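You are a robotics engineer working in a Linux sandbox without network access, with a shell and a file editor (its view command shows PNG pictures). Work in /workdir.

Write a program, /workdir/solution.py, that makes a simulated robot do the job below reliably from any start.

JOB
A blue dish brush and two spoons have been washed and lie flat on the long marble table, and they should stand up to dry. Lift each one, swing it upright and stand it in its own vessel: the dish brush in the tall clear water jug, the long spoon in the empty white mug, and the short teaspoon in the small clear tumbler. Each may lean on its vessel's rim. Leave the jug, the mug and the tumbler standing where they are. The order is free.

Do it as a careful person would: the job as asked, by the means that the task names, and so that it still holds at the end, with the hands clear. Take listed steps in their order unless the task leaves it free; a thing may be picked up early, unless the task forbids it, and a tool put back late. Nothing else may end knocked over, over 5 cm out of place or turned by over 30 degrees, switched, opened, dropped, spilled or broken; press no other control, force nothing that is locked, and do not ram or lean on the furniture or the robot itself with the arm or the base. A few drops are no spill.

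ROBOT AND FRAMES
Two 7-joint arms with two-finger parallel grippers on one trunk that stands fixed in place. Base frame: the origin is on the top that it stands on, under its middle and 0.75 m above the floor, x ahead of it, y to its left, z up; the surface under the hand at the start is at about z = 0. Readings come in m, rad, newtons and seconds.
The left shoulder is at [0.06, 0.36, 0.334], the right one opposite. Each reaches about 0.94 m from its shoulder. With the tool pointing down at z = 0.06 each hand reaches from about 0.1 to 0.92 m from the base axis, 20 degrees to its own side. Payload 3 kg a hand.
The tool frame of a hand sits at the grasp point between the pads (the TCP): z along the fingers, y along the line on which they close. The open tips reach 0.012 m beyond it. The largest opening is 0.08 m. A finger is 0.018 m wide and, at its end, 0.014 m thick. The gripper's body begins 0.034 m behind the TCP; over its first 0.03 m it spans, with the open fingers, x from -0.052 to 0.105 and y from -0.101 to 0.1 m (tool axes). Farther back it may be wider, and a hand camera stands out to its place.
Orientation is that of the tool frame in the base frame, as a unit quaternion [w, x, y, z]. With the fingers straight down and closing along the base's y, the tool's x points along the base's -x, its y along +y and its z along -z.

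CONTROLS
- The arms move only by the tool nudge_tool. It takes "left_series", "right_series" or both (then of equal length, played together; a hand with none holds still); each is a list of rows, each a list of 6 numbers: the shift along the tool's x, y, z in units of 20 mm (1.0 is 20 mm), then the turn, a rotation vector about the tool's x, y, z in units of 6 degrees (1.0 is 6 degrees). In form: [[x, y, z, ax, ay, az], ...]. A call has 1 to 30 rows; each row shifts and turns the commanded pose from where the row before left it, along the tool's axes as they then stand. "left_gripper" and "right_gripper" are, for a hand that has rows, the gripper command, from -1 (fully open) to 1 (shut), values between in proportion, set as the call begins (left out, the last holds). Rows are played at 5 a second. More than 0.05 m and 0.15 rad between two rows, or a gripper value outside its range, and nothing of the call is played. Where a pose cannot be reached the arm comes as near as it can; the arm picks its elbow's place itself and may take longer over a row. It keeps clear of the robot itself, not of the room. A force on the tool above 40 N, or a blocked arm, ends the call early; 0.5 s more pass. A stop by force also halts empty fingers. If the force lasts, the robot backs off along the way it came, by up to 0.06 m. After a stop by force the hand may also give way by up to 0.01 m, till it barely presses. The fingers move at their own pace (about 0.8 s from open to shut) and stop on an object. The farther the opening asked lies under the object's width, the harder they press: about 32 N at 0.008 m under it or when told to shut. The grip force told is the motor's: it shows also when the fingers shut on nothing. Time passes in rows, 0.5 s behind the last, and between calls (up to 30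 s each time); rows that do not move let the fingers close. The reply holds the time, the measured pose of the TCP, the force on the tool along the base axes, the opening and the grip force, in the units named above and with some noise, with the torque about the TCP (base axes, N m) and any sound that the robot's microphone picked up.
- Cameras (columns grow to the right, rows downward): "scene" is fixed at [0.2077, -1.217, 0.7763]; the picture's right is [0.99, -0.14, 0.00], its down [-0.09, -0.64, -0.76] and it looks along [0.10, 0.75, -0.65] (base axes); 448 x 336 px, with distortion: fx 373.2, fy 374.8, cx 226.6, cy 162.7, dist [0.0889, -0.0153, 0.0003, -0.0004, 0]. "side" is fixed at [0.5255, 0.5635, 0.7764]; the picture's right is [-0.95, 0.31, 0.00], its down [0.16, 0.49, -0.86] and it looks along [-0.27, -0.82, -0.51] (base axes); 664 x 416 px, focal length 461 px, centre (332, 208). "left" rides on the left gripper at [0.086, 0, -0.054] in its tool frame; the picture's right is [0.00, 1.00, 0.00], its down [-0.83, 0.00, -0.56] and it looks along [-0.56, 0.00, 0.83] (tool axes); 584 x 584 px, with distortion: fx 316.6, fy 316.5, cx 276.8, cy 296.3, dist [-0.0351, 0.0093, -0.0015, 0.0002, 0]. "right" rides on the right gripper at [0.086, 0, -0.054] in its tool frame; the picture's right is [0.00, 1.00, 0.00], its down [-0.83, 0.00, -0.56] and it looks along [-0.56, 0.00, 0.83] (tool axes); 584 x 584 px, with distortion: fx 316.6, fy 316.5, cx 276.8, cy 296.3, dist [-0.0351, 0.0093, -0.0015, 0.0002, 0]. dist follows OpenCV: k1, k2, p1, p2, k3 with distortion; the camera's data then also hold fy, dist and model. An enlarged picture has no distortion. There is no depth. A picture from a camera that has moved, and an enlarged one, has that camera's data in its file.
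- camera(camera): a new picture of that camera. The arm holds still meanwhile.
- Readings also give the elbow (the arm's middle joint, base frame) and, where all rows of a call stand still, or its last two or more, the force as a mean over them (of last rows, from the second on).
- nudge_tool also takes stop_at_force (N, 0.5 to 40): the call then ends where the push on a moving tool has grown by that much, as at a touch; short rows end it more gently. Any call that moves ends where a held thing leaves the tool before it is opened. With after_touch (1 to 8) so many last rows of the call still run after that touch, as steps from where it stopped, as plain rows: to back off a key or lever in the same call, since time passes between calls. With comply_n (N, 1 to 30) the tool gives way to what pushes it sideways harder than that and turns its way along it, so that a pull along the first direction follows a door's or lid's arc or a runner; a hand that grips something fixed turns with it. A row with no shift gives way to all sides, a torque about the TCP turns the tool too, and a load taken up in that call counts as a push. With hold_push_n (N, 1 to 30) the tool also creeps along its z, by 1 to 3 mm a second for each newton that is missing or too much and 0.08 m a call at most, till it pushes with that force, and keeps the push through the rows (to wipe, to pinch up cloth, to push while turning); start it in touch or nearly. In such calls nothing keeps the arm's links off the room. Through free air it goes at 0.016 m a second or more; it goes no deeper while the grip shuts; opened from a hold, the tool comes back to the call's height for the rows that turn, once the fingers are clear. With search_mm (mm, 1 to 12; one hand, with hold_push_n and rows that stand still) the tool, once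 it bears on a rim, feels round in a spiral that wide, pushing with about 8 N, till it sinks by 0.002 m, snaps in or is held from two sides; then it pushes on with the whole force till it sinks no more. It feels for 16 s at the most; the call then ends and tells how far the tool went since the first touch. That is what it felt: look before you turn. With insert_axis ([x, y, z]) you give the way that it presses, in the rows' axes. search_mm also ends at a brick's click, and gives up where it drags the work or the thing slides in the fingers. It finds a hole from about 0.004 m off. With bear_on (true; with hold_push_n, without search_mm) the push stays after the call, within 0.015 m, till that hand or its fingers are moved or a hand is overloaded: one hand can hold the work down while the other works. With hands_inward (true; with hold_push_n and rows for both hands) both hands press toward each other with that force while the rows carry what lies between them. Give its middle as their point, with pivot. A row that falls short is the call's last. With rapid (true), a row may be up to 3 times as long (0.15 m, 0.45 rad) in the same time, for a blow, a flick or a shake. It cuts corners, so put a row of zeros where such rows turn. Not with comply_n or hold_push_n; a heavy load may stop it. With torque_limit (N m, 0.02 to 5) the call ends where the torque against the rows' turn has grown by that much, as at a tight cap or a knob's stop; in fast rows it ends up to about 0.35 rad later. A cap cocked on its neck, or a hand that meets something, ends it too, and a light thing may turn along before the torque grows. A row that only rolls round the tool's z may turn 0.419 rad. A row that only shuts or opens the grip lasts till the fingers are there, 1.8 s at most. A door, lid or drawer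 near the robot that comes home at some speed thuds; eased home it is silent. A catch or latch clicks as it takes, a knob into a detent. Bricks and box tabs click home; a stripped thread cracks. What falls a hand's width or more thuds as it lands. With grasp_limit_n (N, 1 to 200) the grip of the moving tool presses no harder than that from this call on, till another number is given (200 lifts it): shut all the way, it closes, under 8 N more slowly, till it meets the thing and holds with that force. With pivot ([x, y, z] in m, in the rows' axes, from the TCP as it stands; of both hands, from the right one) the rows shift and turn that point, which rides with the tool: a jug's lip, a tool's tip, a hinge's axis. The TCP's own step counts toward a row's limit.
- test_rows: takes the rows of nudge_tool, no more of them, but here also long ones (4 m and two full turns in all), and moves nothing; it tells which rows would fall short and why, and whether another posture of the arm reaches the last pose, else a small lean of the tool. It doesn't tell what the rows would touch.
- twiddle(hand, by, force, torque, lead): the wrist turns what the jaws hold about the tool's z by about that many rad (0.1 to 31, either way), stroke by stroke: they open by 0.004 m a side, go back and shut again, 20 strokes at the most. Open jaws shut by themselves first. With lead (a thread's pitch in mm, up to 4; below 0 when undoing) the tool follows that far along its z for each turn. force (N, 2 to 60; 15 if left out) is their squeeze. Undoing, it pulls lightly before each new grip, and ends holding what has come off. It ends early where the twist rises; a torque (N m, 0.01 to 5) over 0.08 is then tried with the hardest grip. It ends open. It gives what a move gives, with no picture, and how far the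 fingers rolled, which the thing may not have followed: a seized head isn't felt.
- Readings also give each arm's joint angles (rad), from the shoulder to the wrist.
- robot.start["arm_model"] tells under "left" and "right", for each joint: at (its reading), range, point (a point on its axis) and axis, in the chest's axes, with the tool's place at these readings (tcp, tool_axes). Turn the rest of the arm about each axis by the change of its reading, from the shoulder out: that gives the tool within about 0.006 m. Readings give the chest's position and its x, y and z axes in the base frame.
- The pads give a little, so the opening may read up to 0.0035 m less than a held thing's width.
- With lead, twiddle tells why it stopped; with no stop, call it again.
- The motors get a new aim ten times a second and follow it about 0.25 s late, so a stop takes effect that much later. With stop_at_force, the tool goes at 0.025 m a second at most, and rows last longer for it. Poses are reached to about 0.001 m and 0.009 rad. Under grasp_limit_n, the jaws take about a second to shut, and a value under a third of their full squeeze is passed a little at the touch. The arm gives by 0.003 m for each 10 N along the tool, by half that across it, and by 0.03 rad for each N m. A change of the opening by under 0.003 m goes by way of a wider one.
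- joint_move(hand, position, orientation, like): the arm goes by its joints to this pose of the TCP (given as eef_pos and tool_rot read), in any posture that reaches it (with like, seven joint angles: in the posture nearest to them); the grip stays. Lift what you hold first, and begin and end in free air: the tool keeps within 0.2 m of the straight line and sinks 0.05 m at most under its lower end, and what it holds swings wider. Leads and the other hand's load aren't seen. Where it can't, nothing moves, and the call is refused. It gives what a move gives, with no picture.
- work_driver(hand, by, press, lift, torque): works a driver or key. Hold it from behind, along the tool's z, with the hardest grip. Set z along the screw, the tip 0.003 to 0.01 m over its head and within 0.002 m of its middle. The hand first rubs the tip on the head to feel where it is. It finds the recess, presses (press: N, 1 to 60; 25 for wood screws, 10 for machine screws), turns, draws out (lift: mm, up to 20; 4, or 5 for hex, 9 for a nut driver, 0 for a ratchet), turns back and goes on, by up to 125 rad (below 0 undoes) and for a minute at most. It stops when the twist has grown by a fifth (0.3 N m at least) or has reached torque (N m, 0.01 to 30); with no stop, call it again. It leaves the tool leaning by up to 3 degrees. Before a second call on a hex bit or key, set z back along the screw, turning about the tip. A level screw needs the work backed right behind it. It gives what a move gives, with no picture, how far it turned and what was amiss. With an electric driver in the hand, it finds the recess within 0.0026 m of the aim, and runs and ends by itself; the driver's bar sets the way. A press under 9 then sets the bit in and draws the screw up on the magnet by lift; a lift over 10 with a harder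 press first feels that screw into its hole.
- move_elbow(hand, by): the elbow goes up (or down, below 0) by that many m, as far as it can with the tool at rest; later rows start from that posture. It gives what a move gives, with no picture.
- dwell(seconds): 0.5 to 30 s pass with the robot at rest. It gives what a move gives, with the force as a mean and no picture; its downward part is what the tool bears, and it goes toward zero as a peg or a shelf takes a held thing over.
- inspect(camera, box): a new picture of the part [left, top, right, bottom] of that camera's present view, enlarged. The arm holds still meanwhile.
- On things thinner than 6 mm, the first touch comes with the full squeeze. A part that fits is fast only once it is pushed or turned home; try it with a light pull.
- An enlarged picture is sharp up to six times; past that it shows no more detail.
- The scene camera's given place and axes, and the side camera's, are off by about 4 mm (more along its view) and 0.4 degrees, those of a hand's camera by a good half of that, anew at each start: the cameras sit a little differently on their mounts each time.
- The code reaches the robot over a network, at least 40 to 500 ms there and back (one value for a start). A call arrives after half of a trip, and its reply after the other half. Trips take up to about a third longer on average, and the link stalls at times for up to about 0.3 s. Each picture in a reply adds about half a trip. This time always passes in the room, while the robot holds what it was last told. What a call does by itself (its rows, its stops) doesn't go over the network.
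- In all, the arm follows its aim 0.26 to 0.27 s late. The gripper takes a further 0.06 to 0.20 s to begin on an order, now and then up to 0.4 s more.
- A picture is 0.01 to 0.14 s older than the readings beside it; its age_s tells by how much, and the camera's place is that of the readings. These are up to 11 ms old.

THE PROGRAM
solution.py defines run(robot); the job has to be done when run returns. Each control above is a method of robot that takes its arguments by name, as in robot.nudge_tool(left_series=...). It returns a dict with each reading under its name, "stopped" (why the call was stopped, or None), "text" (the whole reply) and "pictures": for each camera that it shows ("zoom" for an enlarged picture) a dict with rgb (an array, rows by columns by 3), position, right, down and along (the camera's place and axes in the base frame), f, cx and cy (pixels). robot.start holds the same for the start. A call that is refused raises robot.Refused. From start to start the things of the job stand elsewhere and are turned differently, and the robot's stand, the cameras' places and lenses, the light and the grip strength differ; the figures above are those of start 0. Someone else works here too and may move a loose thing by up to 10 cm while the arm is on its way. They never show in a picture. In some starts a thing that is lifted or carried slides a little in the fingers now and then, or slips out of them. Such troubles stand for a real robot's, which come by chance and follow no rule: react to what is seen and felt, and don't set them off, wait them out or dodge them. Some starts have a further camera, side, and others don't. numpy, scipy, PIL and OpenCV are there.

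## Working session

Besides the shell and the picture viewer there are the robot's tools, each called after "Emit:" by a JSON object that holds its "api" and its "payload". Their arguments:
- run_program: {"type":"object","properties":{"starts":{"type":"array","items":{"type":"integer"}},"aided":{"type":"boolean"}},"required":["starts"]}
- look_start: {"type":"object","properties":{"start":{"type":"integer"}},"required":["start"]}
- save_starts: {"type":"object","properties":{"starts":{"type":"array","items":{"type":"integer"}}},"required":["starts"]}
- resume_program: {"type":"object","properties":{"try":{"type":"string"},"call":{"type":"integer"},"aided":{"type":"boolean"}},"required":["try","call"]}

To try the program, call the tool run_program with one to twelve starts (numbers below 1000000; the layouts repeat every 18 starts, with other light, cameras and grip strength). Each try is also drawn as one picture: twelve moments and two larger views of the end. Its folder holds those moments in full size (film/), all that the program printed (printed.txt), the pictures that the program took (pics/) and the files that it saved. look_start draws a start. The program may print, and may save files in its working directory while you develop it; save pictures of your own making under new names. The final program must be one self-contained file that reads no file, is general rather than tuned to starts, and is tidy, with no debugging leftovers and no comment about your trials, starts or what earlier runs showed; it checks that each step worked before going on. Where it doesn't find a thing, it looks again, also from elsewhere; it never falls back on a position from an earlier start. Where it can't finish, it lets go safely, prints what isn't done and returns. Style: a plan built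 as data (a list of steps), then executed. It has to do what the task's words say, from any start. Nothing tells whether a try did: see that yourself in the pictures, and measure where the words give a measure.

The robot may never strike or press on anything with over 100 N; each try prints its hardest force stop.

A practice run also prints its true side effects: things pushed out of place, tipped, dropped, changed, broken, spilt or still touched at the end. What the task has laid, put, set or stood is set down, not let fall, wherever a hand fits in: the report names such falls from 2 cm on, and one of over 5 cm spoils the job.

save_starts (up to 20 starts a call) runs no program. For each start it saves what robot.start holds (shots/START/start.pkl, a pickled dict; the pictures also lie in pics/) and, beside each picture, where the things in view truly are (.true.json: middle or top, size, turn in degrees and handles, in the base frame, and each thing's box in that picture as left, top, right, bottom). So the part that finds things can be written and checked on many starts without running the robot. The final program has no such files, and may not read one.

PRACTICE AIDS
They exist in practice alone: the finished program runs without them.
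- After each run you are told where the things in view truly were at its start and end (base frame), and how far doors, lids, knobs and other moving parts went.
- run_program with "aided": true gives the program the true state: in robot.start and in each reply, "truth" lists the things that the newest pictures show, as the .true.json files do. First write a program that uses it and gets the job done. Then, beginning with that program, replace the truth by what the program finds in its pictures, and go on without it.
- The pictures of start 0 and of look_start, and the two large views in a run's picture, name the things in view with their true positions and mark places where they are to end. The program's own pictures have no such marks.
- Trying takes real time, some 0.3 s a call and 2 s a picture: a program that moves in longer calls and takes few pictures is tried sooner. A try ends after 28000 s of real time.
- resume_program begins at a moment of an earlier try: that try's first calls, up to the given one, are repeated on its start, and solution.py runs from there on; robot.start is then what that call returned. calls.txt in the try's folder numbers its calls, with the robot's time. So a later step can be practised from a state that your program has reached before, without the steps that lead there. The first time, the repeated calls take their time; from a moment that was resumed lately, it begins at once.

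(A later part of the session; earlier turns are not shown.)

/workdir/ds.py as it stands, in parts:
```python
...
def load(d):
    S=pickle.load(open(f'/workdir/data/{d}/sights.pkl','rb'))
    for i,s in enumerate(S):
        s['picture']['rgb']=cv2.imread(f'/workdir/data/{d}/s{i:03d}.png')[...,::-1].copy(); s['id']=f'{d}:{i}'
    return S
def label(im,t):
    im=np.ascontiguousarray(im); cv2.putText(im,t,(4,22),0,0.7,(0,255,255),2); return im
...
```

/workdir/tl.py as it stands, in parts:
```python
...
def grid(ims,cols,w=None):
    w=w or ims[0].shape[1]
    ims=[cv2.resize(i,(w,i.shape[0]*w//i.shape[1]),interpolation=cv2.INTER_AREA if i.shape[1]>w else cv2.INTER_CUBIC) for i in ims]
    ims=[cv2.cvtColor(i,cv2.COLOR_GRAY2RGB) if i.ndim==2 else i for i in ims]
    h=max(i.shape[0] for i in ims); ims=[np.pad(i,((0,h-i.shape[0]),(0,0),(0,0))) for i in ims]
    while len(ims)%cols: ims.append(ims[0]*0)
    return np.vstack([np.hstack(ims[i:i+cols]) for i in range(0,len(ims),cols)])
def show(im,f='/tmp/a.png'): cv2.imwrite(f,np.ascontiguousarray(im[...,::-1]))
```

```bash
cd /workdir; cat src/plan.py src/rig.py src/main.py src/dev.py
```

```text
# ---------------------------------------------------------------- grasps and placings
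# A pose is a rotation matrix and a position; a hold is the tool's pose in a utensil's frame.
# back: from the handle's end; tilt: of the fingers toward the bowl; side: 1 with the camera toward the bowl;
# skew: the turn that the closing fingers take out.
Grasp = namedtuple('Grasp', 'cost back tilt side skew')
# How a utensil sits between the pads: the pivot, in the tool's frame, lies this far back from the handle's end;
# pitch is its angle to the fingers, roll its turn about itself.
Seat = namedtuple('Seat', 'back pitch roll pivot')
Way = namedtuple('Way', 'cost first last poses index')
HOVER, OVER_RIM, SKIM = 0.05, 0.03, 0.005
WIDE_OPEN = 0.08


def compose(first, second):
    return first[0] @ second[0], first[1] + first[0] @ second[1]


def inverse(pose):
    return pose[0].T, -pose[0].T @ pose[1]


def shifted(pose, by):
    return pose[0], pose[1] + by


def apart(first, second):
    return np.linalg.norm(first[1] - second[1]) + 0.04 * np.linalg.norm(first[0] - second[0])


def lying(spot):
    return turned(UP, spot.yaw), spot.centre


def grasp_hold(name, grasp):
    """The pads well down round the handle, as far as the table lets them."""
    sin, cos = np.sin(grasp.tilt), np.cos(grasp.tilt)
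    rot = np.array([[grasp.side * cos, 0, sin], [0, -grasp.side, 0], [grasp.side * sin, 0, -cos]])
    point = section(name, grasp.back)[0]
    above = max(0.0006 + 0.012 * cos + 0.009 * abs(sin) - point[2], -0.006)
    return compose((turned(UP, grasp.skew), point), (rot, above * UP))


def settled(grasp):
    return grasp._replace(skew=0.0)


def seat_of(name, grasp):
    rot, pos = inverse(grasp_hold(name, settled(grasp)))
    return Seat(grasp.back, grasp.side * (np.pi / 2 - grasp.tilt), np.pi * (grasp.side < 0), pos + rot @ section(name, grasp.back)[0])


def seat_hold(name, seat):
    sin, cos = np.sin(seat.pitch), np.cos(seat.pitch)
    rot = np.array([[sin, 0, cos], [0, -1, 0], [cos, 0, -sin]]) @ turned([1, 0, 0], seat.roll)
    return inverse((rot, seat.pivot - rot @ section(name, seat.back)[0]))


def balanced(name, back):
    return 0.35 < back / length_of(name) < 0.65


def load_of(name, seat):
    """Balls in the tool's frame that fill a held utensil, also if it should sag."""
    points, wide, thick = sections(name, 10)
    holds = [seat_hold(name, seat._replace(pitch=share * seat.pitch)) for share in ([1] if balanced(name, seat.back) else [1, 0.5, 0])]
    return np.vstack([np.c_[(points - pos) @ rot, np.max([wide, thick], 0, initial=0.008)] for rot, pos in holds])


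def lift_height(name):
    return 0.7 * length_of(name) + 0.02


def lifting_grasps(name):
    """Slanting fingers near the handle's end, which leave the hand outside the vessel."""
    return sorted(Grasp(0.6 * rank + abs(45 - tilt) / 6 + abs(skew) / 10, back, np.radians(tilt), 1, np.radians(skew))
                  for rank, back in enumerate(UTENSILS[name].grips) for tilt in (45, 50, 39) for skew in (0, -12, 12))


def over_utensil(name, grasp):
    """Whether the gripper's body stays clear of the utensil that it grips."""
    (rot, pos), body, (points, wide, thick) = grasp_hold(name, grasp), BALLS[BALLS[:, 0] == 7], sections(name, 16)
    return (cross_distance(body[:, 1:4] @ rot.T + pos, points) - body[:, 4:] - np.maximum(wide, thick)).min() > 0.005


@cache
def shifting_grasps(name):
    """Grasps anywhere on a utensil's handle, the plain ones cheapest."""
    grasps = [Grasp(abs(tilt) / 40 + abs(skew) / 12 + 4 * abs(share - 0.43), share * length_of(name), side * np.radians(tilt), side, np.radians(skew))
              for share, tilt, side, skew in product((0.06, 0.13, 0.2, 0.3, 0.4, 0.48, 0.56), (0, 10, 20, 33, 45, 50, -10, -20), (1, -1), (0, -12, 12, -24, 24))]
    return [grasp for grasp in grasps if over_utensil(name, grasp)]


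def pressings(space, name, spot, rng):
    """Tool poses that set one tip of the open fingers on a lying utensil, with room round the hand."""
    rot = Rotation.random(150000, rng).as_matrix()
    rot = rot[rot[:, 2, 2] < -0.45]
    corners = np.array([(x, side * y, 0.012) for x in (-0.009, 0.009) for side in (-1, 1) for y in (0.04, 0.054)]) @ np.swapaxes(rot, 1, 2)
    lowest = corners[np.arange(len(rot)), corners[..., 2].argmin(1)]
    points, wide, thick = section(name, rng.choice([0.06, 0.1, 0.16, 0.25, 0.78, 0.84], len(rot)) * length_of(name))
    hollow = (wide > 2 * thick) & (points[:, 0] > 0)
    pos = spot.centre + (points + np.outer(thick * ~hollow, UP)) @ lying(spot)[0].T - lowest
    gap = np.minimum(space.hand_gap(rot, pos, CLOSE), 0.015)
    best = np.argsort(-gap + rng.uniform(0, 0.002, len(gap)))[:100]
    return [(rot[i], pos[i]) for i in best if gap[i] > 0.003]


def drag_path(pose, move):
    """In from above the far end, down on the utensil, along the table and up again."""
    return [shifted(pose, by) for by in (move + HOVER * UP, 0.3 * move + 0.02 * UP, 0.006 * UP, 0, move / 2, move, move + HOVER * UP)]


def rake_path(hold, spot, move, turn, slope, roll):
    """Lowers the head of the held brush behind the middle of a utensil that lies at this spot, and draws it along."""
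    rot = turned(UP, np.arctan2(-move[1], -move[0]) + turn) @ turned([0, 1, 0], slope) @ turned([1, 0, 0], roll)
    head, wide, thick = section(RAKE, 0.9 * length_of(RAKE))
    place = spot.centre + 0.005 * heading(spot.yaw) - 0.042 * unit(move) + (wide * np.linalg.norm(rot[2, :2]) + thick * abs(rot[2, 2])) * UP
    pose, far = compose((rot, place - rot @ head), hold), move + 0.02 * unit(move)
    return [shifted(pose, by) for by in (far / 2 + HOVER * UP, HOVER * UP, 0, far / 2, far, 0.9 * far + HOVER * UP)]


def stack(paths):
    return (np.array([[pose[k] for pose in path] for path in paths]) for k in (0, 1))


def room_along(space, paths, margin):
    """For each path of tool poses, the least gap round the hand."""
    rot, pos = stack(paths)
    return space.hand_gap(rot.reshape(-1, 3, 3), pos.reshape(-1, 3), margin).reshape(len(paths), -1).min(1)


def clear_ways(space, options, margin, start=None, most=20):
    """The cheapest ways for the arm to take the tool along one of these paths, each given with its cost; best first."""
    if not options:
        return []
    paths, costs = [option[0] for option in options], np.array([option[1] for option in options])
    (rot, pos), room = stack(paths), room_along(space, paths, margin)
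    costs = costs + 100 * np.maximum(0.012 - room, 0)
    index = np.array([i for i in np.argsort(costs) if room[i] > 0][:300], int)
    if start is None:
        track, index = postures(space.arm, rot[index, 0], pos[index, 0], ROLLS).reshape(-1, 1, 7), np.repeat(index, 4 * len(ROLLS))
    else:
        track = np.tile(start, (len(index), 1, 1))
    for k in range(1, pos.shape[1] + 1):
        keep = slack(track[:, -1]) > (0.16 if k == 1 and start is None else 0.1)
        track, index = track[keep], index[keep]
        if k < pos.shape[1]:
            track = np.concatenate([track, follow(space.arm, track[:, -1], rot[index, k], pos[index, k])[:, None]], 1)
    strides = np.linalg.norm(np.diff(pos, axis=1), axis=-1) + 0.1 * np.linalg.norm(np.diff(rot, axis=1), axis=(-1, -2)) + 0.01
    strain = (np.abs(np.diff(track, axis=1)).max(-1) / strides[index]).max(1, initial=0)
    cost = costs[index] + 0.15 * strain + 3 * np.maximum(0.45 - slack(track).min(1), 0)
    cost += 0.4 * np.linalg.norm(track[:, 0] - (space.q if start is None else start), axis=1)
    for q in space.shunned:
        cost += 3 * np.exp(-np.linalg.norm(track[:, 0] - q, axis=1) / 0.25) + 2 * np.exp(-np.linalg.norm(track[:, 0] - q, axis=1) / 1.5)
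    order, ways = np.array([i for i in np.argsort(cost) if strain[i] < 14], int), {}
    for _ in range(40):
        part, order = order[:80], order[80:]
        gap = np.full(len(part), np.inf)
        for k in range(pos.shape[1])[::-1]:
            gap[gap > 0] = np.minimum(gap[gap > 0], space.gap(track[part[gap > 0], k], margin))
        cost[part] += 50 * np.maximum(np.minimum(room[index[part]], 0.02) - gap, 0)
        for i in sorted(part[gap > 0], key=lambda i: cost[i]):
            ways.setdefault(index[i], Way(cost[i], track[i, 0], track[i, -1], paths[index[i]], index[i]))
        order = order[~np.isin(index[order], list(ways))]
        if len(ways) >= most or not len(order):
            break
    return sorted(ways.values(), key=lambda way: way.cost)


def descents(space, name, spot, grasps, height):
    """Paths from this height to the grasps for which the hand has room, straight down if they can be, each with its cost and grasp."""
    poses = [compose(lying(spot), grasp_hold(name, grasp)) for grasp in grasps]
    roomy = sorted(np.flatnonzero(room_along(space, [[pose] for pose in poses], CLOSE) > 0), key=lambda i: grasps[i].cost)
    found = []
    for i in roomy[:200]:
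        point, _, thick = section(name, grasps[i].back)
        drop, facing = (max(point[2] + thick, 0.018) + 0.002) * UP, np.arctan2(poses[i][0][1, 1], poses[i][0][0, 1])
        hovers = [HOVER * (UP + slant) for slant in (0 * UP, *heading(facing + np.arange(8) * np.pi / 4))]
        paths = [[shifted(poses[i], by) for by in (hover + (height - HOVER) * UP, hover + (height - HOVER) / 2 * UP, hover,
                                                   (hover + drop) / 2, drop, 0)] for hover in hovers]
        room = np.minimum(room_along(space, paths, CLOSE), 0.012)
        best = np.argmax(room + 0.002 * (np.arange(len(room)) == 0) * (room > 0))
        found.append((paths[best], grasps[i].cost + 0.5 * (best > 0), grasps[i]))
    return found


def plumb_path(name, grasp, spot, height):
    """Straight down from this height to a grasp on a utensil that lies at this spot."""
    pose = compose(lying(spot), grasp_hold(name, settled(grasp)))
    return [shifted(pose, share * height * UP) for share in (1, 0.6, 0.3, 0)]


def skim_path(start, hold, spot):
    """From a grasp, low over the table to where the utensil lies at this spot, and up from there."""
    end = compose(lying(spot), hold)
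    line = [shifted(compose(pose, hold), SKIM * UP) for pose in blend(compose(start, inverse(hold)), lying(spot), 8)]
    return [start, *line, end, shifted(end, 0.6 * HOVER * UP), shifted(end, 1.2 * HOVER * UP)]


def leanings(name, vessel, toward):
    """A utensil's poses on the middle of the vessel's floor, from upright to leaning that way close to the rim."""
    points, wide, thick = sections(name, 60)
    rot, tip = turned([0, 1, 0], np.pi / 2), vessel.floor * UP
    poses = [(rot, tip - rot @ [points[-1, 0], 0, (points[:, 2] + thick).max() / 2])]
    skin = np.concatenate([points + np.c_[0 * wide, a * wide, b * thick] for a, b in ((1, 0), (-1, 0), (0, 1), (0, -1))])
    for angle in np.radians(np.arange(1, 22)):
        swing = turned(heading(toward + np.pi / 2), angle)
        pose = compose((swing, tip - swing @ tip), poses[0])
        places = skin @ pose[0].T + pose[1]
        if np.linalg.norm(places[places[:, 2] < vessel.top, :2], axis=1).max() > vessel.inner - 0.006:
            break
        poses.append(pose)
    return poses


def stances(name, vessel, centre, bounds):
    """Ways of standing a utensil so that its handle keeps off the walls: its poses going in and when left, with their costs."""
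    for toward, cost in ((0, 0), (180, 0), (60, 1), (-60, 1), (120, 1), (-120, 1)):
        poses = leanings(name, vessel, np.radians(toward))
        for yaw in np.radians(np.arange(0, 360, 12)):
            upright, slanting, leaning = (compose((turned(UP, yaw), 0 * UP), poses[k]) for k in (0, len(poses) // 2, -1))
            end = centre + leaning[1] + leaning[0] @ section(name, 0)[0]
            if np.minimum(end - bounds[0], bounds[1] - end)[:2].min() > 0.05:
                yield from (((upright, leaning), cost), ((upright, slanting), cost + 0.7), ((slanting, slanting), cost + 1.4))


def placing_path(hold, vessel, stance, centre):
    """From where the camera sees the rim to over it, down to the floor, over to the rim, and back off the handle."""
    going, leaning = (shifted(compose(pose, hold), centre) for pose in stance)
    rise, back = (vessel.top - vessel.floor + OVER_RIM) * UP, 0.06 * -leaning[0][:, 2] + 0.02 * UP
    nod = max(np.arctan2(-going[0][2, 0], -going[0][2, 2]) - np.radians(12), 0)
    peek = going[0] @ turned([0, 1, 0], nod), going[1] + rise
    return [peek, *(shifted(going, share * rise) for share in (1, 0.4, 0)), *(shifted(leaning, share * back) for share in (0, 0.5, 1))]




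# ---------------------------------------------------------------- driving the arms
CAMERA_PLACE = np.array([0.086, 0, -0.054])
CAMERA_AXES = np.array([[0, 1, 0], [-0.8275, 0, -0.5613], [-0.5613, 0, 0.8275]]).T
ROLLS = np.linspace(LOW[6] + 0.12, HIGH[6] - 0.12, 32)
TRAVEL, CLOSE = 0.03, 0.006
UP = np.array([0., 0, 1])


class Setback(Exception):
    """A step did not work as planned; it may be tried anew."""


class NoRoom(Setback):
    """A step has to wait till other things are out of the way."""


def heading(yaw):
    return np.stack([np.cos(yaw), np.sin(yaw), np.zeros_like(yaw)], -1)


def ring(radius, count):
    return radius * heading(np.arange(count) * 2 * np.pi / count)


def turned(axis, angle):
    return Rotation.from_rotvec(np.asarray(axis) * np.asarray(angle)[..., None]).as_matrix()


def camera_pose(eye, target, down):
    """The tool pose that puts the hand camera at eye, looking at target, with the picture's down toward down."""
    along = unit(np.subtract(target, eye))
    down = unit(down - dot(down, along)[..., None] * along)
    rot = np.stack([np.cross(down, along), down, along], -1) @ CAMERA_AXES.T
    return rot, eye - rot @ CAMERA_PLACE


def blend(first, second, count):
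    """So many poses on the straight way from the first pose to the second, which is the last of them."""
    share = np.arange(1, count + 1)[:, None] / count
    swing = Rotation.from_matrix(first[0].T @ second[0]).as_rotvec()
    return list(zip(first[0] @ Rotation.from_rotvec(share * swing).as_matrix(), first[1] + share * (second[1] - first[1])))


def slack(q):
    return np.minimum(q - LOW, HIGH - q).min(-1)


class Rig:
    """The robot with its latest readings."""

    def __init__(self, robot):
        self.robot, self.state = robot, dict(robot.start)
        self.aim = {arm: self.pose(arm) for arm in OTHER}
        self.rng = np.random.default_rng(0)

    def q(self, arm):
        return np.array(self.state[arm + '_joint angles'])

    def pose(self, arm):
        rot = Rotation.from_quat(np.roll(self.state[arm + '_tool_rot'], -1)).as_matrix()
        return rot, np.array(self.state[arm + '_eef_pos'])

    def width(self, arm):
        return self.state[arm + '_grip_width']

    def picture(self, camera):
        return self.robot.camera(camera=camera)['pictures'][camera]

    def rows(self, arm, poses):
        rows, (rot, pos) = [], self.aim[arm]
        for next_rot, next_pos in poses:
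            swing = Rotation.from_matrix(rot.T @ next_rot).as_rotvec()
            rows.append(np.r_[rot.T @ (next_pos - pos) / 0.02, swing / np.radians(6)].tolist())
            rot, pos = next_rot, next_pos
        return rows

    def steps(self, arm, corners, step):
        poses, last = [], self.aim[arm]
        for corner in corners:
            swing = Rotation.from_matrix(last[0].T @ corner[0]).magnitude()
            poses += blend(last, corner, int(max(np.linalg.norm(corner[1] - last[1]) / step, swing / 0.08)) + 1)
            last = corner
        return poses

    def reaches(self, arm, corners):
        """Whether the tool can go through these poses and back again."""
        poses = self.steps(arm, [*corners, *corners[-2::-1], self.aim[arm]], 0.04)
        reply = self.robot.test_rows(**{arm + '_series': self.rows(arm, poses[:30])})
        return 'fall short' not in reply['text']

    def slide(self, arm, corners, step=0.02, **options):
        """Moves the tool in straight lines through these poses; tells why it stopped early, if it did."""
        poses = self.steps(arm, corners, step)
        for first in range(0, len(poses), 30):
            part = poses[first:first + 30]
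            self.state = self.robot.nudge_tool(**{arm + '_series': self.rows(arm, part)}, **options)
            self.aim[arm] = self.pose(arm) if self.state['stopped'] else part[-1]
            if self.state['stopped'] or np.linalg.norm(self.pose(arm)[1] - part[-1][1]) > 0.01:
                return self.state['stopped'] or 'it fell short'
        return None

    def grip(self, arm, width, squeeze=200):
        orders = {arm + '_series': [[0] * 6] * 3, arm + '_gripper': float(np.clip(1 - width / 0.04, -1, 1))}
        self.state = self.robot.nudge_tool(**orders, grasp_limit_n=squeeze)
        if self.state['stopped']:
            self.aim[arm] = self.pose(arm)

    def hop(self, arm, q):
        """Moves the arm by its joints; tells why it stopped early, if it did."""
        rot, pos = tool_pose(arm, q)
        orientation = np.roll(Rotation.from_matrix(rot).as_quat(), 1)
        try:
            self.state = self.robot.joint_move(hand=arm, position=pos.tolist(), orientation=orientation.tolist(), like=q.tolist())
        except self.robot.Refused:
            return self.slide(arm, [(rot, pos)], 0.03) if self.reaches(arm, [(rot, pos)]) else 'it found no way'
        self.aim[arm] = self.pose(arm) if self.state['stopped'] else (rot, pos)
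        return self.state['stopped']

    def travel(self, space, goal, check):
        """Takes the arm to these joint angles in short hops, with a check after each, planning anew where it strays."""
        arm = space.arm
        for _ in range(6):
            paths = (space.route(self.q(arm), goal, *demand, self.rng) for demand in ((TRAVEL, 0), (TRAVEL, 0.06), (TRAVEL / 2, 0.15)))
            path = next(filter(None, paths), None)
            if path is None:
                raise Setback(f'there is no clear way for the {arm} arm')
            hops = [q for a, b in zip(path, path[1:]) for q in np.linspace(a, b, int(np.abs(a - b).max() / 0.45) + 2)[1:]]
            for q in hops:
                check(self.hop(arm, q))
                if np.abs(np.subtract(*ball_places(arm, [q, self.q(arm)], BALLS[BALLS[:, 0] >= 2]))).max() > 0.03:
                    break
            if q is hops[-1] and space.gap(self.q(arm)[None], 0)[0] > min(space.gap(goal[None], 0)[0] - 0.005, 0):
                return
        raise Setback(f'the {arm} arm does not keep to its way')


PLAN = [('teaspoon', 'tumbler', (Job.make_room, Job.lift, Job.bring, Job.lower, Job.release)),
        ('spoon', 'mug', (Job.make_room, Job.lift, Job.bring, Job.lower, Job.release)),
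        ('dish brush', 'water jug', (Job.make_room, Job.lift, Job.bring, Job.lower, Job.release))]


def attempt(step, *arguments):
    """Tells what went wrong in a step, if anything did."""
    try:
        step(*arguments)
    except Setback as setback:
        note('SETBACK', setback)
        return setback
    return None


def run(robot):
    job = Job(spy(robot))
    job.survey()
    tries, waiting = dict.fromkeys(HOMES, 10), set()
    while pending := [task for task in PLAN if task[0] not in job.scene.stood and tries[task[0]]]:
        if all(task[0] in waiting for task in pending):
            waiting.clear()
        name, vessel, steps = next(task for task in pending if task[0] not in waiting)
        LOG['task'] = name
        if time.time() - LOG['t0'] > 1100: break
        tries[name] -= 1
        setback = next(filter(None, (note('--', step.__name__, name) or attempt(step, job, name, vessel) for step in steps[2 * bool(job.held):])), None)
        if not setback:
            waiting.clear()
            continue
        any(not attempt(job.recover, name if tries[name] % 2 else None) for _ in range(3))
        if not job.held and (isinstance(setback, NoRoom) or tries[name] % 4 == 0):
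            waiting.add(name)
    for name in HOMES:
        if name not in job.scene.stood:
            print('NOT DONE', name)
import time, json, pickle
np.set_printoptions(precision=3, suppress=True, linewidth=200)
LOG = {'t0': time.time(), 'n': 0, 'truth': {}}
def note(*a):
    a = [tuple(round(float(v), 3) for v in x) if type(x).__name__ == 'Grasp' else round(float(x), 4) if isinstance(x, float) else x for x in a]
    print('[%d %ds]' % (LOG['n'], time.time() - LOG['t0']), *a, flush=True, file=None if LOG.get('loud') else open('notes.txt', 'a'))
def remember(reply):
    seen = set()
    for t in reply.get('truth', []):
        k = t['name'] if t['name'] in UTENSILS or t['name'] in VESSELS else (t['name'], round(t['centre'][0], 1))
        LOG['truth'][k] = t
class spy:
    def __init__(s, robot):
        s.r, s.start, s.Refused, s.f = robot, robot.start, robot.Refused, open('log.jsonl', 'w'); remember(s.start)
    def __getattr__(s, k):
        def call(**kw):
            try: r = getattr(s.r, k)(**kw)
            except s.Refused as e:
                note('REFUSED', k, e); s.f.write(json.dumps({'n': LOG['n'], 'call': k, 'kw': kw, 'refused': str(e)}) + '\n'); raise
            LOG['n'] += 1; remember(r)
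            s.f.write(json.dumps({'n': LOG['n'], 'call': k, 'kw': kw, 'reply': {a: b for a, b in r.items() if a not in ('pictures',) and (a != 'text' or k == 'test_rows')}}, default=str) + '\n'); s.f.flush()
            if k == 'test_rows' and 'fall short' in r['text']: note('TEST', r['text'][:200])
            if r.get('stopped') and 'as much as was asked' not in r['stopped']: note('STOP', k, r['stopped'][:200])
            return r
        return call
```

```bash
cd /workdir; cat src/kin.py src/body.py; cat ds.py tl.py build.sh keep.sh nt.sh
```

```text
from collections import Counter, namedtuple
from functools import cache, reduce
from itertools import product

import cv2
import numpy as np
from scipy.sparse import csr_matrix
from scipy.sparse.csgraph import connected_components, dijkstra
from scipy.spatial.transform import Rotation

# ---------------------------------------------------------------- kinematics
# The right arm is modelled; the left one is its mirror image.
SHOULDER = np.array([0.06, -0.36, 0.334])
MIRROR = {'left': np.array([1., -1, 1]), 'right': np.ones(3)}
UPPER, FORE, CRANK, WRIST, HAND = 0.316, 0.384, 0.0825, 0.088, 0.207
LINKS = [(0, 0, 0), (0, 0, -1), (0, UPPER, 1), (CRANK, 0, 1), (-CRANK, FORE, -1), (0, 0, 1), (WRIST, 0, 1)]
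SIGN = np.array([1, 1, 1, -1, 1, -1, 1.])
ZERO = np.array([0, 0, 0, 0, 0, np.pi, 0])
LOW = np.array([-2.862, -1.727, -2.862, 0.105, -2.862, -0.575, -3.647])
HIGH = np.array([2.862, 1.727, 2.862, 3.036, 2.862, 3.124, 2.076])


def unit(v):
    v = np.asarray(v, float)
    return v / (np.linalg.norm(v, axis=-1, keepdims=True) + 1e-12)


def dot(a, b):
    return np.einsum('...i,...i', a, b)


def link_frames(arm, q):
    """Axes (n, 8, 3, 3) and origins (n, 8, 3) of the seven links and the tool."""
    angle = np.atleast_2d(q) * SIGN + ZERO
    n = len(angle)
    x, y, z = (np.tile(e, (n, 1)) for e in np.eye(3))
    p = np.tile(SHOULDER, (n, 1))
    axes, origins = np.empty((n, 8, 3, 3)), np.empty((n, 8, 3))
    for i, (a, d, twist) in enumerate(LINKS):
        if twist:
            y, z = twist * z, -twist * y
        p = p + a * x + d * z
        c, s = np.cos(angle[:, i:i + 1]), np.sin(angle[:, i:i + 1])
        x, y = c * x + s * y, c * y - s * x
        axes[:, i], origins[:, i] = np.stack([x, y, z], -1), p
    axes[:, 7], origins[:, 7] = np.stack([-x, -y, z], -1) * MIRROR[arm], p + HAND * z
    return axes * MIRROR[arm][:, None], origins * MIRROR[arm]


def tool_pose(arm, q):
    axes, origins = link_frames(arm, q)
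    return axes[0, 7], origins[0, 7]


def postures(arm, rot, pos, rolls):
    """Joint angles (n, m, 4, 7) for n tool poses and m last-joint angles; NaN where there are none."""
    rot = np.reshape(rot, (-1, 1, 1, 3, 3)) * np.outer(MIRROR[arm], MIRROR[arm])
    pos = np.reshape(pos, (-1, 1, 1, 3)) * MIRROR[arm]
    rolls = np.broadcast_to(rolls, (len(rot), np.shape(rolls)[-1]))[:, :, None]
    q7 = rolls
    c7, s7 = np.cos(q7)[..., None], np.sin(q7)[..., None]
    x7, y7, z7 = -rot[..., 0], -rot[..., 1], rot[..., 2]
    x6, z6 = c7 * x7 - s7 * y7, s7 * x7 + c7 * y7
    reach = pos - HAND * z7 - WRIST * x6 - SHOULDER
    upper, fore = np.hypot(UPPER, CRANK), np.hypot(FORE, CRANK)
    with np.errstate(invalid='ignore', divide='ignore'):
        inner = np.arccos((upper ** 2 + fore ** 2 - dot(reach, reach)) / (2 * upper * fore))
        q4 = inner + np.arctan2(UPPER, CRANK) + np.arctan2(FORE, CRANK) - 2 * np.pi
        c4, s4 = np.cos(q4), np.sin(q4)
        along, across = FORE + UPPER * c4 - CRANK * s4, CRANK * c4 + UPPER * s4 - CRANK
        u, v = dot(reach, x6), -dot(reach, z7)
        q6 = np.arctan2(u, v) + np.array([1, 1, -1, -1]) * np.arccos(along / np.hypot(u, v))
        c6, s6 = np.cos(q6)[..., None], np.sin(q6)[..., None]
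        z5, x5 = s6 * x6 - c6 * z7, c6 * x6 + s6 * z7
        x4 = (reach - along[..., None] * z5) / across[..., None]
        z4 = np.cross(x4, z5)
        q5 = np.arctan2(-dot(x5, z4), dot(x5, x4))
        x3, z3 = c4[..., None] * x4 - s4[..., None] * z5, s4[..., None] * x4 + c4[..., None] * z5
        flip = np.array([1, -1, 1, -1])
        q1 = np.arctan2(flip * z3[..., 1], flip * z3[..., 0])
        q2 = flip * np.arccos(np.clip(z3[..., 2], -1, 1))
        z2 = np.stack([-np.sin(q1), np.cos(q1), 0 * q1], -1)
        q3 = np.arctan2(dot(x3, z2), dot(x3, np.cross(z2, z3)))
        q = (np.stack(np.broadcast_arrays(q1, q2, q3, q4, q5, q6, q7), -1) - ZERO) * SIGN
        middle = (LOW + HIGH) / 2
        q = (q - middle + np.pi) % (2 * np.pi) - np.pi + middle
        q[~((q >= LOW) & (q <= HIGH)).all(-1)] = np.nan
    return q


def follow(arm, q, rot, pos):
    """The postures nearest to q (n, 7) that have these n tool poses; NaN where there is none nearby."""
    for _ in range(5):
        axes, origins = link_frames(arm, q)
        spin = axes[:, :7, :, 2] * SIGN[:, None] * MIRROR[arm][1]
        effect = np.concatenate([np.cross(spin, origins[:, 7:] - origins[:, :7]), 0.3 * spin], -1)
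        miss = np.c_[pos - origins[:, 7], 0.15 * np.cross(axes[:, 7], rot, axis=1).sum(-1)]
        q = q + (effect @ np.linalg.solve(np.swapaxes(effect, 1, 2) @ effect + 1e-4 * np.eye(6), miss[..., None]))[..., 0]
    return np.where(np.abs(miss).max(-1, keepdims=True) < 0.001, q, np.nan)




# ---------------------------------------------------------------- the robot's body and the room
def beads(link, start, end, radius, count=2):
    return [(link, *p, radius) for p in np.linspace(start, end, count)]


# Balls that fill the links and the hand: link, place in its frame, radius.
BALLS = np.array(
    beads(0, (0, -0.03, 0), (0, -0.075, 0), 0.058) + beads(0, (0, -0.04, -0.06), (0, -0.01, -0.11), 0.058)
    + beads(1, (0, 0, 0.03), (0, 0, 0.075), 0.058) + beads(1, (0, -0.06, 0.04), (0, -0.12, 0.005), 0.058)
    + beads(1, (0, -0.17, 0), (0, -0.22, 0), 0.06) + beads(2, (0.01, 0.005, -0.06), (0.05, 0.035, -0.03), 0.056)
    + beads(2, (0.0825, 0.02, 0), (0.0825, 0.06, 0), 0.057) + beads(3, (0, 0, 0.02), (0, 0, 0.06), 0.057)
    + beads(3, (-0.04, 0.03, 0.035), (-0.08, 0.065, 0), 0.057) + beads(4, (0, 0, -0.27), (0, 0.005, -0.22), 0.058)
    + beads(4, (0, 0.04, -0.185), (0, 0.04, -0.185), 0.05, 1) + beads(4, (0, 0.075, -0.145), (0, 0.09, -0.055), 0.036, 4)
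    + beads(4, (0, 0.035, 0), (0, 0.08, 0), 0.054) + beads(5, (0, 0, 0.005), (0.045, 0, 0.005), 0.053)
    + beads(5, (0.088, 0.04, 0), (0.088, -0.012, 0), 0.05) + beads(6, (0, 0, 0.06), (0, 0, 0.085), 0.048)
    + beads(6, (-0.015, -0.04, 0.08), (-0.013, -0.072, 0.086), 0.025)
    + beads(6, (0.015, -0.04, 0.08), (0.013, -0.072, 0.086), 0.025)
    + beads(7, (0, -0.082, -0.052), (0, 0.082, -0.052), 0.022, 9) + beads(7, (0, -0.075, -0.08), (0, 0.075, -0.08), 0.028, 7)
    + beads(7, (0, -0.068, -0.1), (0, 0.068, -0.1), 0.03, 5)
    + beads(7, (-0.035, -0.015, -0.07), (-0.035, 0.015, -0.07), 0.022)
    + beads(7, (-0.035, -0.015, -0.1), (-0.035, 0.015, -0.1), 0.022)
    + beads(7, (0.035, 0, -0.1), (0.07, 0, -0.075), 0.013, 3) + beads(7, (0.089, 0, -0.061), (0.089, 0, -0.061), 0.02, 1))
# Rods (one end, the other, radius): the mast with its foot and head, and what the arms keep out of round their feet.
MAST = [((0.007, 0, 0), (-0.163, 0, 0.81), 0.019), ((-0.163, 0, 0.81), (-0.163, 0, 1.1), 0.05),
        ((-0.1, 0, 0.088), (0.06, 0, 0.088), 0.03), ((0, 0, -0.1), (0, 0, 0.015), 0.045)]
MAST_LEAN = 0.21
FEET = [rod for y in (-0.36, 0.36) for rod in (((0.065, 0.985 * y, 0.055), (0.065, 0.985 * y, 0.125), 0.103), ((0.06, y, 0.085), (-0.01, y, 0.081), 0.104))]
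SWAY = np.array([1, 1.2, 0.9, 1, 0.6, 0.6, 0.35])  # how much each joint moves the arm
OTHER = {'left': 'right', 'right': 'left'}


def finger_balls(width):
    return np.array([ball for side in (-1, 1) for ball in
                     beads(7, (0, side * (width / 2 + 0.007), 0.001), (0, side * (width / 2 + 0.015), -0.025), 0.0105, 3)])


def ball_places(arm, q, balls):
    axes, origins = link_frames(arm, q)
    link = balls[:, 0].astype(int)
    return sum(axes[..., k][:, link] * balls[:, k + 1, None] for k in range(3)) + origins[:, link]


def rod_distance(points, start, end):
    span, offset = np.subtract(end, start), points - start
    share = np.clip(offset @ span / (span @ span + 1e-12), 0, 1)
    return np.sqrt(np.maximum(dot(offset, offset) - share * (2 * offset @ span - share * (span @ span)), 0))


def cross_distance(first, second):
    square = dot(first, first)[..., None] + dot(second, second)[..., None, :] - 2 * first @ np.swapaxes(second, -1, -2)
    return np.sqrt(np.maximum(square, 0))


def block(centre, top, radius=0.0, half=(0.0, 0.0), yaw=0.0, hole=-1.0):
    """An upright solid on the table: a rectangle, grown by a radius, with a round hole if need be."""
    return np.array([centre[0], centre[1], top, radius, half[0], half[1], yaw, hole])


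def block_distance(points, solid):
    x, y, top, radius, half_x, half_y, yaw, hole = solid
    dx, dy = points[..., 0] - x, points[..., 1] - y
    along = np.maximum(np.abs(dx * np.cos(yaw) + dy * np.sin(yaw)) - half_x, 0)
    across = np.maximum(np.abs(dy * np.cos(yaw) - dx * np.sin(yaw)) - half_y, 0)
    far, over = np.sqrt(along ** 2 + across ** 2), points[..., 2] - top
    out = np.maximum(far - radius, hole - far)
    return np.sqrt(np.maximum(out, 0) ** 2 + np.maximum(over, 0) ** 2) + np.minimum(np.maximum(out, over), 0)


class Space:
    """Where one arm, with what it holds, may be. All gaps are in metres beyond the margin that is kept."""

    def __init__(self, arm, q, other_q, table, solids, width, load, shunned):
        self.arm, self.q, self.table, self.solids, self.shunned = arm, q, table, solids, shunned
        parts = [BALLS, finger_balls(width)] + ([] if load is None else [np.c_[np.full(len(load), 7), load]])
        self.balls = np.vstack(parts)
        self.link, self.radius = self.balls[:, 0], self.balls[:, 4]
        self.tips = np.arange(len(self.balls)) >= len(BALLS)
        self.load = np.arange(len(self.balls)) >= len(BALLS) + len(parts[1])
        self.other = ball_places(OTHER[arm], other_q, BALLS)[0]

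    def fixed_gaps(self, places, which, margin):
        """Gaps of some of the balls to each of the things that stand still."""
        radius, link, load = self.radius[which], self.link[which], self.load[which]
        near = margin + np.where(link == 7, 0, np.where(link >= 5, 0.008, 0.02))
        low, high = self.table.bounds
        yield (np.minimum(places - low, high - places)[..., :2].min(-1) - np.maximum(near, 0.015) - radius).min(-1)
        yield (high[2] - places[..., 2] - radius).min(-1)
        yield (places[..., 2] - np.where(self.tips[which], 3 * margin - 0.04, 2 * near - margin - 0.004) - radius).min(-1)
        low, high = places.min((0, 1), initial=9), places.max((0, 1), initial=-9)
        for solid in self.solids:
            close = block_distance((low + high) / 2, solid) < np.linalg.norm(high - low) / 2 + 0.1
            yield (block_distance(places, solid) - near - radius).min(-1) if close else np.ones(len(places))
        for start, end, thick in MAST:
            yield (rod_distance(places, start, end) - thick - near - radius + 0.004 * (link == 7)).min(-1)
        for start, end, thick in FEET:
            yield (rod_distance(places, start, end) - thick - near - radius + 0.004 + 0.032 * load + (link < 2)).min(-1)

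    def hand_gap(self, rot, pos, margin):
        which = self.link == 7
        return reduce(np.minimum, self.fixed_gaps(self.balls[which, 1:4] @ np.swapaxes(rot, 1, 2) + pos[:, None], which, margin))

    def gaps(self, places, margin):
        """Gaps of the arm, and apart from those of its load, to each thing and to the robot itself."""
        gaps = [gap for which in ((self.link >= 1) & ~self.load, self.load) if which.any() for gap in self.fixed_gaps(places[:, which], which, margin)]
        for first, second, keep in ((self.link <= 1, self.link >= 5, 0.03), ((self.link >= 2) & (self.link <= 4), self.link == 7, 0.012)):
            apart = cross_distance(places[:, first], places[:, second]) - self.radius[first, None] - self.radius[second]
            gaps.append(apart.min((1, 2)) - keep)
        gaps.append((cross_distance(places, self.other) - self.radius[:, None] - BALLS[:, 4]).min((1, 2)) - 0.035)
        x, y, z = places[:, self.link <= 5].T
        before_mast, own_side = self.table.facing * (x + MAST_LEAN * z), -MIRROR[self.arm][1] * y
        return np.stack([*gaps, np.maximum(before_mast, own_side).min(0) + 0.02], -1)

    def gap(self, q, margin):
        return self.gaps(ball_places(self.arm, q, self.balls), margin).min(-1)

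    def care(self, places, ceiling):
        """What is wished for: a wide berth round the vessels, which may have been moved; a load low and over open table."""
        solids = np.array(self.solids)
        wishes = [(block_distance(places, solid + block((0, 0), 0, 0.09)) - self.radius).min(-1) - 0.02 for solid in solids[solids[:, 4:6].max(1) == 0]]
        if self.load.any():
            middle, hand = places[:, self.load].mean(1), places[:, self.tips & ~self.load].mean(1)
            wishes += [block_distance(middle * [1, 1, 0], solid) - 0.06 for solid in solids[solids[:, 4:6].min(1) > 0]]
            wishes += [hand[:, 2] - middle[:, 2] + 0.02, ceiling - places[:, self.load, 2].min(1), self.table.inset(middle) - 0.1]
        return np.reshape(wishes, (-1, len(places))).T

    def route(self, start, goal, margin, leeway, rng):
        """Joint-space corners from start to goal, or None. What is asked of the way shrinks toward an end that lacks it."""
        ends = np.array([start, goal])
        at_ends = ball_places(self.arm, ends, self.balls)
        ceiling = at_ends[:, self.load, 2].min(1, initial=1).max() + 0.07

        def gaps(places):
            return np.c_[self.gaps(places, margin), self.care(places, ceiling) + leeway]

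        lack = np.minimum(gaps(at_ends) - 0.004, 0)

        def free(q):
            places = ball_places(self.arm, q, self.balls)
            closeness = np.clip(1.25 - np.linalg.norm(places[:, None] - at_ends, axis=-1).max(-1, keepdims=True) / (0.1 + 3 * np.abs(lack)), 0, 1)
            return (gaps(places) >= (lack * closeness).min(1)).all(1)

        def clear(a, b):
            line = np.linspace(a, b, int(np.abs(a - b).max() / 0.035) + 2)
            return free(line[1::6]).all() and free(line).all()

        if clear(start, goal):
            return [start, goal]
        nodes, known = ends, {(0, 1): False}
        for spread in np.linspace(0.3, 1.2, 14):
            share = np.clip(rng.uniform(-0.25, 1.25, (400, 1)), 0, 1)
            new = start + share * (goal - start)
            if len(nodes) > 200:
                parts = connected_components(csr_matrix(length), directed=False)[1]
                crowding = (apart < 1.0).sum(1) * np.bincount(parts)[parts] ** 0.5
                new = nodes[rng.choice(len(nodes), 400, p=(1 / crowding) / (1 / crowding).sum())]
            new = np.clip(new + spread * rng.uniform(0.3, 1, (400, 1)) * rng.normal(size=(400, 7)), LOW + 0.16, HIGH - 0.16)
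            nodes = np.vstack([nodes, new[free(new)][:120]])
            apart = cross_distance(nodes * SWAY, nodes * SWAY)
            length = np.where(apart <= np.sort(apart, axis=1)[:, :15].max(1, keepdims=True), 0.01 + apart + apart ** 2, 0)
            for _ in range(120):
                for (i, j), good in known.items():
                    length[i, j] = length[j, i] = good * apart[i, j]
                before = dijkstra(csr_matrix(length), directed=False, indices=1, return_predecessors=True)[1]
                if before[0] < 0:
                    break
                chain = [0]
                while chain[-1] != 1:
                    chain.append(before[chain[-1]])
                for edge in zip(chain, chain[1:]):
                    if edge not in known:
                        known[edge] = known[edge[::-1]] = clear(*nodes[list(edge)])
                if all(known[edge] for edge in zip(chain, chain[1:])):
                    return shortened(list(nodes[chain]), clear, rng)
        return None


def shortened(path, clear, rng):
    """A joint-space path with its corners cut where that is clear."""
    for _ in range(40):
        (i, u), (j, v) = ((int(t), t % 1) for t in np.sort(rng.uniform(0, len(path) - 1, 2)))
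        a, b = path[i] + u * (path[i + 1] - path[i]), path[j] + v * (path[j + 1] - path[j])
        if i < j and clear(a, b):
            path = path[:i + 1] + [a, b] + path[j + 1:]
    index = 0
    while index + 2 < len(path):
        if clear(path[index], path[index + 2]):
            del path[index + 1]
        else:
            index += 1
    return path
from tl import *
def load(d):
    S=pickle.load(open(f'/workdir/data/{d}/sights.pkl','rb'))
    for i,s in enumerate(S):
        s['picture']['rgb']=cv2.imread(f'/workdir/data/{d}/s{i:03d}.png')[...,::-1].copy(); s['id']=f'{d}:{i}'
    return S
def label(im,t):
    im=np.ascontiguousarray(im); cv2.putText(im,t,(4,22),0,0.7,(0,255,255),2); return im
def bright(im): return np.clip((im/np.percentile(im,99))**0.75*255,0,255).astype(np.uint8)
import pickle,json,glob,numpy as np
def truth(s):
    T={}
    for f in sorted(glob.glob(f'/workdir/shots/{s}/pics/*.true.json')):
        for t in json.load(open(f))['things']:
            k=t['name']
            if k in T and np.linalg.norm(np.array(T[k]['centre'])-t['centre'])>0.01: k=k+'2'
            T.setdefault(k,t)
    return T
def start(s): return pickle.load(open(f'/workdir/shots/{s}/start.pkl','rb'))
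import cv2,os
np.set_printoptions(precision=3,suppress=True,linewidth=200)
def loadpic(f):
    f=f.replace('.png',''); d=json.load(open(f+'.json')); d['rgb']=cv2.imread(f+'.png')[...,::-1].copy(); return d
def src(*names):
    g={'cv2':cv2}
    exec('\n'.join(open(f'/workdir/src/{n}.py').read() for n in names),g); return g
def grid(ims,cols,w=None):
    w=w or ims[0].shape[1]
    ims=[cv2.resize(i,(w,i.shape[0]*w//i.shape[1]),interpolation=cv2.INTER_AREA if i.shape[1]>w else cv2.INTER_CUBIC) for i in ims]
    ims=[cv2.cvtColor(i,cv2.COLOR_GRAY2RGB) if i.ndim==2 else i for i in ims]
    h=max(i.shape[0] for i in ims); ims=[np.pad(i,((0,h-i.shape[0]),(0,0),(0,0))) for i in ims]
    while len(ims)%cols: ims.append(ims[0]*0)
    return np.vstack([np.hstack(ims[i:i+cols]) for i in range(0,len(ims),cols)])
def show(im,f='/tmp/a.png'): cv2.imwrite(f,np.ascontiguousarray(im[...,::-1]))
#!/bin/bash
cd /workdir/src; for f in "$@"; do cat $f.py; done > ../solution.py
#!/bin/bash
# keep.sh RUN : copy saved pictures of all starts of a run
for d in /workdir/runs/$1_start*; do s=${d##*start}; mkdir -p /workdir/data/$1_$s; cp $d/s[0-9][0-9][0-9].png $d/sights.pkl /workdir/data/$1_$s/ 2>/dev/null; done
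#!/bin/bash
# nt.sh RUN_startN ... : compact notes (max 70 lines each; N=.. to change)
for d in "$@"; do echo "== $d"; grep -v '^\[[0-9]* [0-9]*s\] --' runs/$d/notes.txt | grep -v REFUSED | sed -E 's/Spot\(centre=array\(//; s/, +0\. +\]\), yaw=np.float64\(([-0-9]*\.[0-9]{2})[0-9]*\)\)/] \1/; s/ [0-9]+s\]/]/; s/\] place ([0-9.]*) .*/] place \1/; s/dish brush/brush/; s/stopped (in row [0-9]+ )?\((left|right) hand\): /\1/; s/; the commanded.*//; s/SETBACK/!!/' | awk '{k=$0; sub(/^\[[0-9]*\] /,"",k); if(k!=p)print; p=k}' | cut -c1-110 | head -${N:-70}; done
```

```bash
cd /workdir; cat > v1.py <<'E'
import sys
from ds import *
S=load(sys.argv[1]); 
if len(sys.argv)==2:
    for i,s in enumerate(S): print(i,s['camera'],s['why'][:3],s['task'])
else:
    idx=[int(a) for a in sys.argv[2:]]
    show(grid([label(S[i]['picture']['rgb'].copy(),str(i)) for i in idx],2 if len(idx)<=4 else 3,584 if len(idx)<=4 else 430))
E
python3 v1.py 028_54 | tr '\n' ';' | cut -c1-3000; python3 v1.py 028_54 4 5 6 7; python3 -c "
from ds import *
S=load('028_54'); print(S[5]['truth'].keys()); print(S[5]['truth']['spoon']); print(S[5]['truth']['mug']); print(S[5]['picture'].keys())"
```

```text
0 scene ['survey', 'run', '<module>'] None;1 right ['survey', 'run', '<module>'] None;2 left ['survey', 'run', '<module>'] None;3 side ['survey', 'run', '<module>'] None;4 right ['look', 'go_and_look', 'survey'] None;5 right ['look', 'go_and_look', 'survey'] None;6 right ['look', 'go_and_look', 'survey'] None;7 right ['look', 'go_and_look', 'survey'] None;8 right ['look', 'go_and_look', 'survey'] None;9 right ['look', 'go_and_look', 'survey'] None;10 left ['look', 'take', 'shift'] teaspoon;11 left ['look', 'take', 'shift'] teaspoon;12 left ['look', 'shift', 'make_room'] teaspoon;13 right ['look', 'take', 'lift']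 teaspoon;14 right ['look', 'take', 'lift'] teaspoon;15 right ['look', 'take', 'lift'] teaspoon;16 right ['look', 'lift', 'attempt'] teaspoon;17 right ['look', 'bring', 'attempt'] teaspoon;18 right ['look', 'lower', 'attempt'] teaspoon;19 right ['look', 'release', 'attempt'] teaspoon;20 left ['look', 'take', 'shift'] spoon;21 left ['look', 'take', 'shift'] spoon;22 left ['look', 'shift', 'make_room'] spoon;23 right ['look', 'take', 'lift'] spoon;24 right ['look', 'take', 'lift'] spoon;25 right ['look', 'take', 'lift'] spoon;26 right ['look', 'lift', 'attempt'] spoon;27 right ['look', 'bring', 'attempt'] spoon;28 right ['look', 'lower', 'attempt'] spoon;29 right ['look', 'release', 'attempt'] spoon;30 right ['look', 'take', 'shift'] dish brush;31 right ['look', 'take', 'shift'] dish brush;32 right ['look', 'shift', 'make_room'] dish brush;33 right ['look', 'take', 'lift'] dish brush;34 right ['look', 'take', 'lift'] dish brush;35 right ['look', 'take', 'lift'] dish brush;36 right ['look', 'lift', 'attempt'] dish brush;37 right ['look', 'bring', 'attempt'] dish brush;38 right ['look', 'lower', 'attempt'] dish brush;39 right ['look', 'release', 'attempt'] dish brush;
dict_keys(['dish brush', 'water jug', 'spoon', 'mug', 'teaspoon', 'tumbler', ('bamboo lid', 0.4), ('tissue', 0.4), ('bamboo lid', 0.6), ('tissue box', 0.4)])
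{'name': 'spoon', 'centre': [0.222, -0.05, 0.009], 'size': [0.189, 0.039, 0.018], 'yaw': 9.0, 'tilt': 0, 'foot_top_z': [0.0, 0.018], 'handles': [[0.196, -0.054, 0.008]]}
{'name': 'mug', 'centre': [0.61, -0.465, 0.048], 'size': [0.116, 0.078, 0.095], 'yaw': 72.0, 'tilt': 0, 'foot_top_z': [0.0, 0.095], 'handles': [[0.626, -0.414, 0.056]]}
dict_keys(['position', 'right', 'down', 'along', 'f', 'cx', 'cy', 'fy', 'dist', 'model', 'age_s', 'rgb'])
```

View /tmp/a.png

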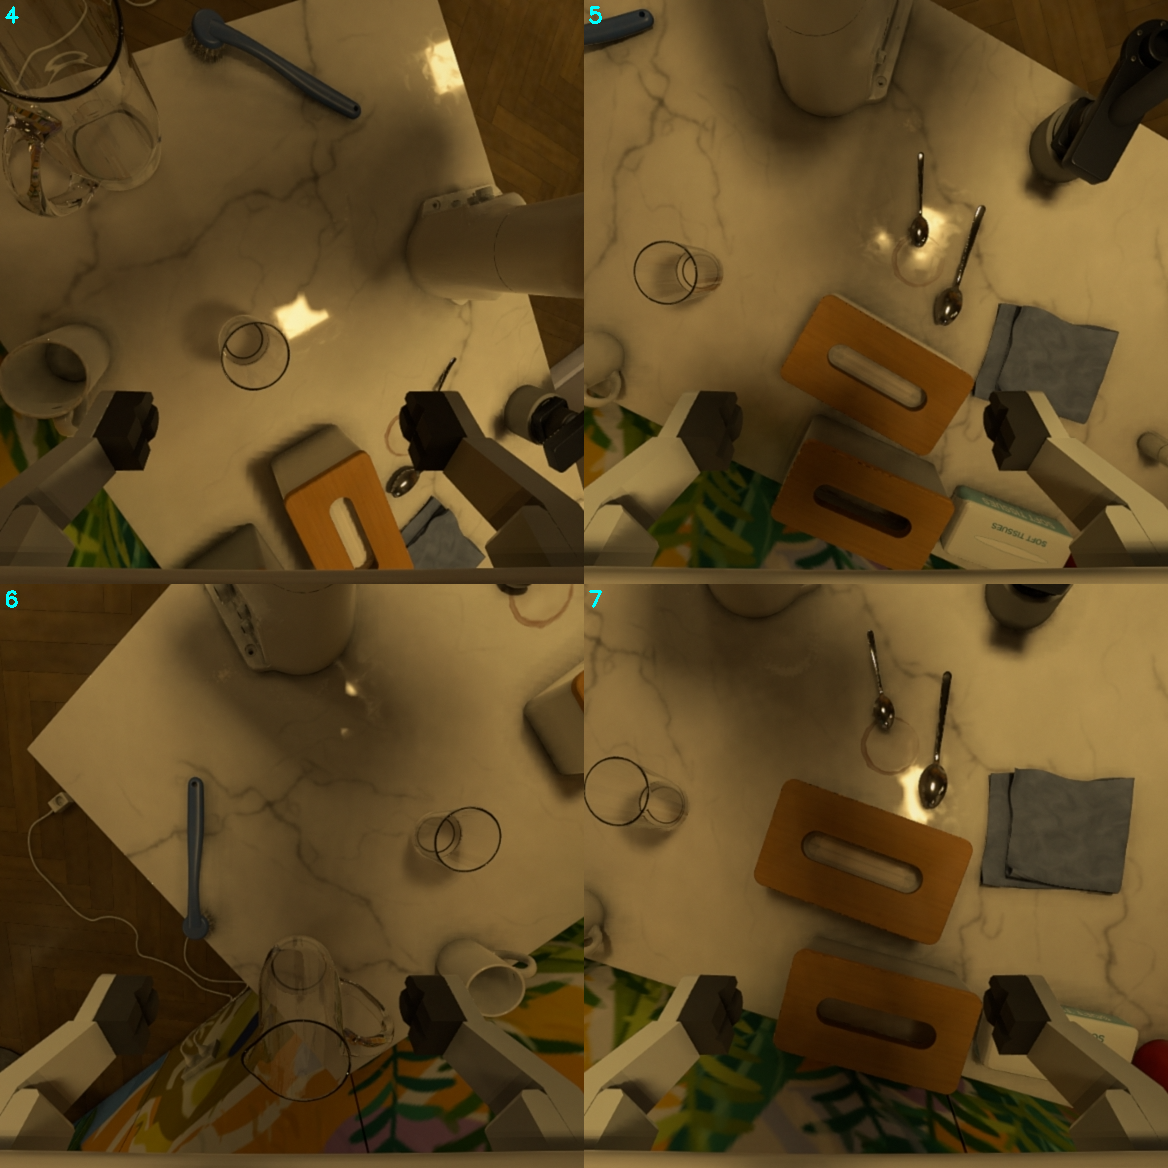

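```bash
cd /workdir; python3 v1.py 028_54 24 25 26 27 28 29 36 37 38
```

```text
(no output)
```

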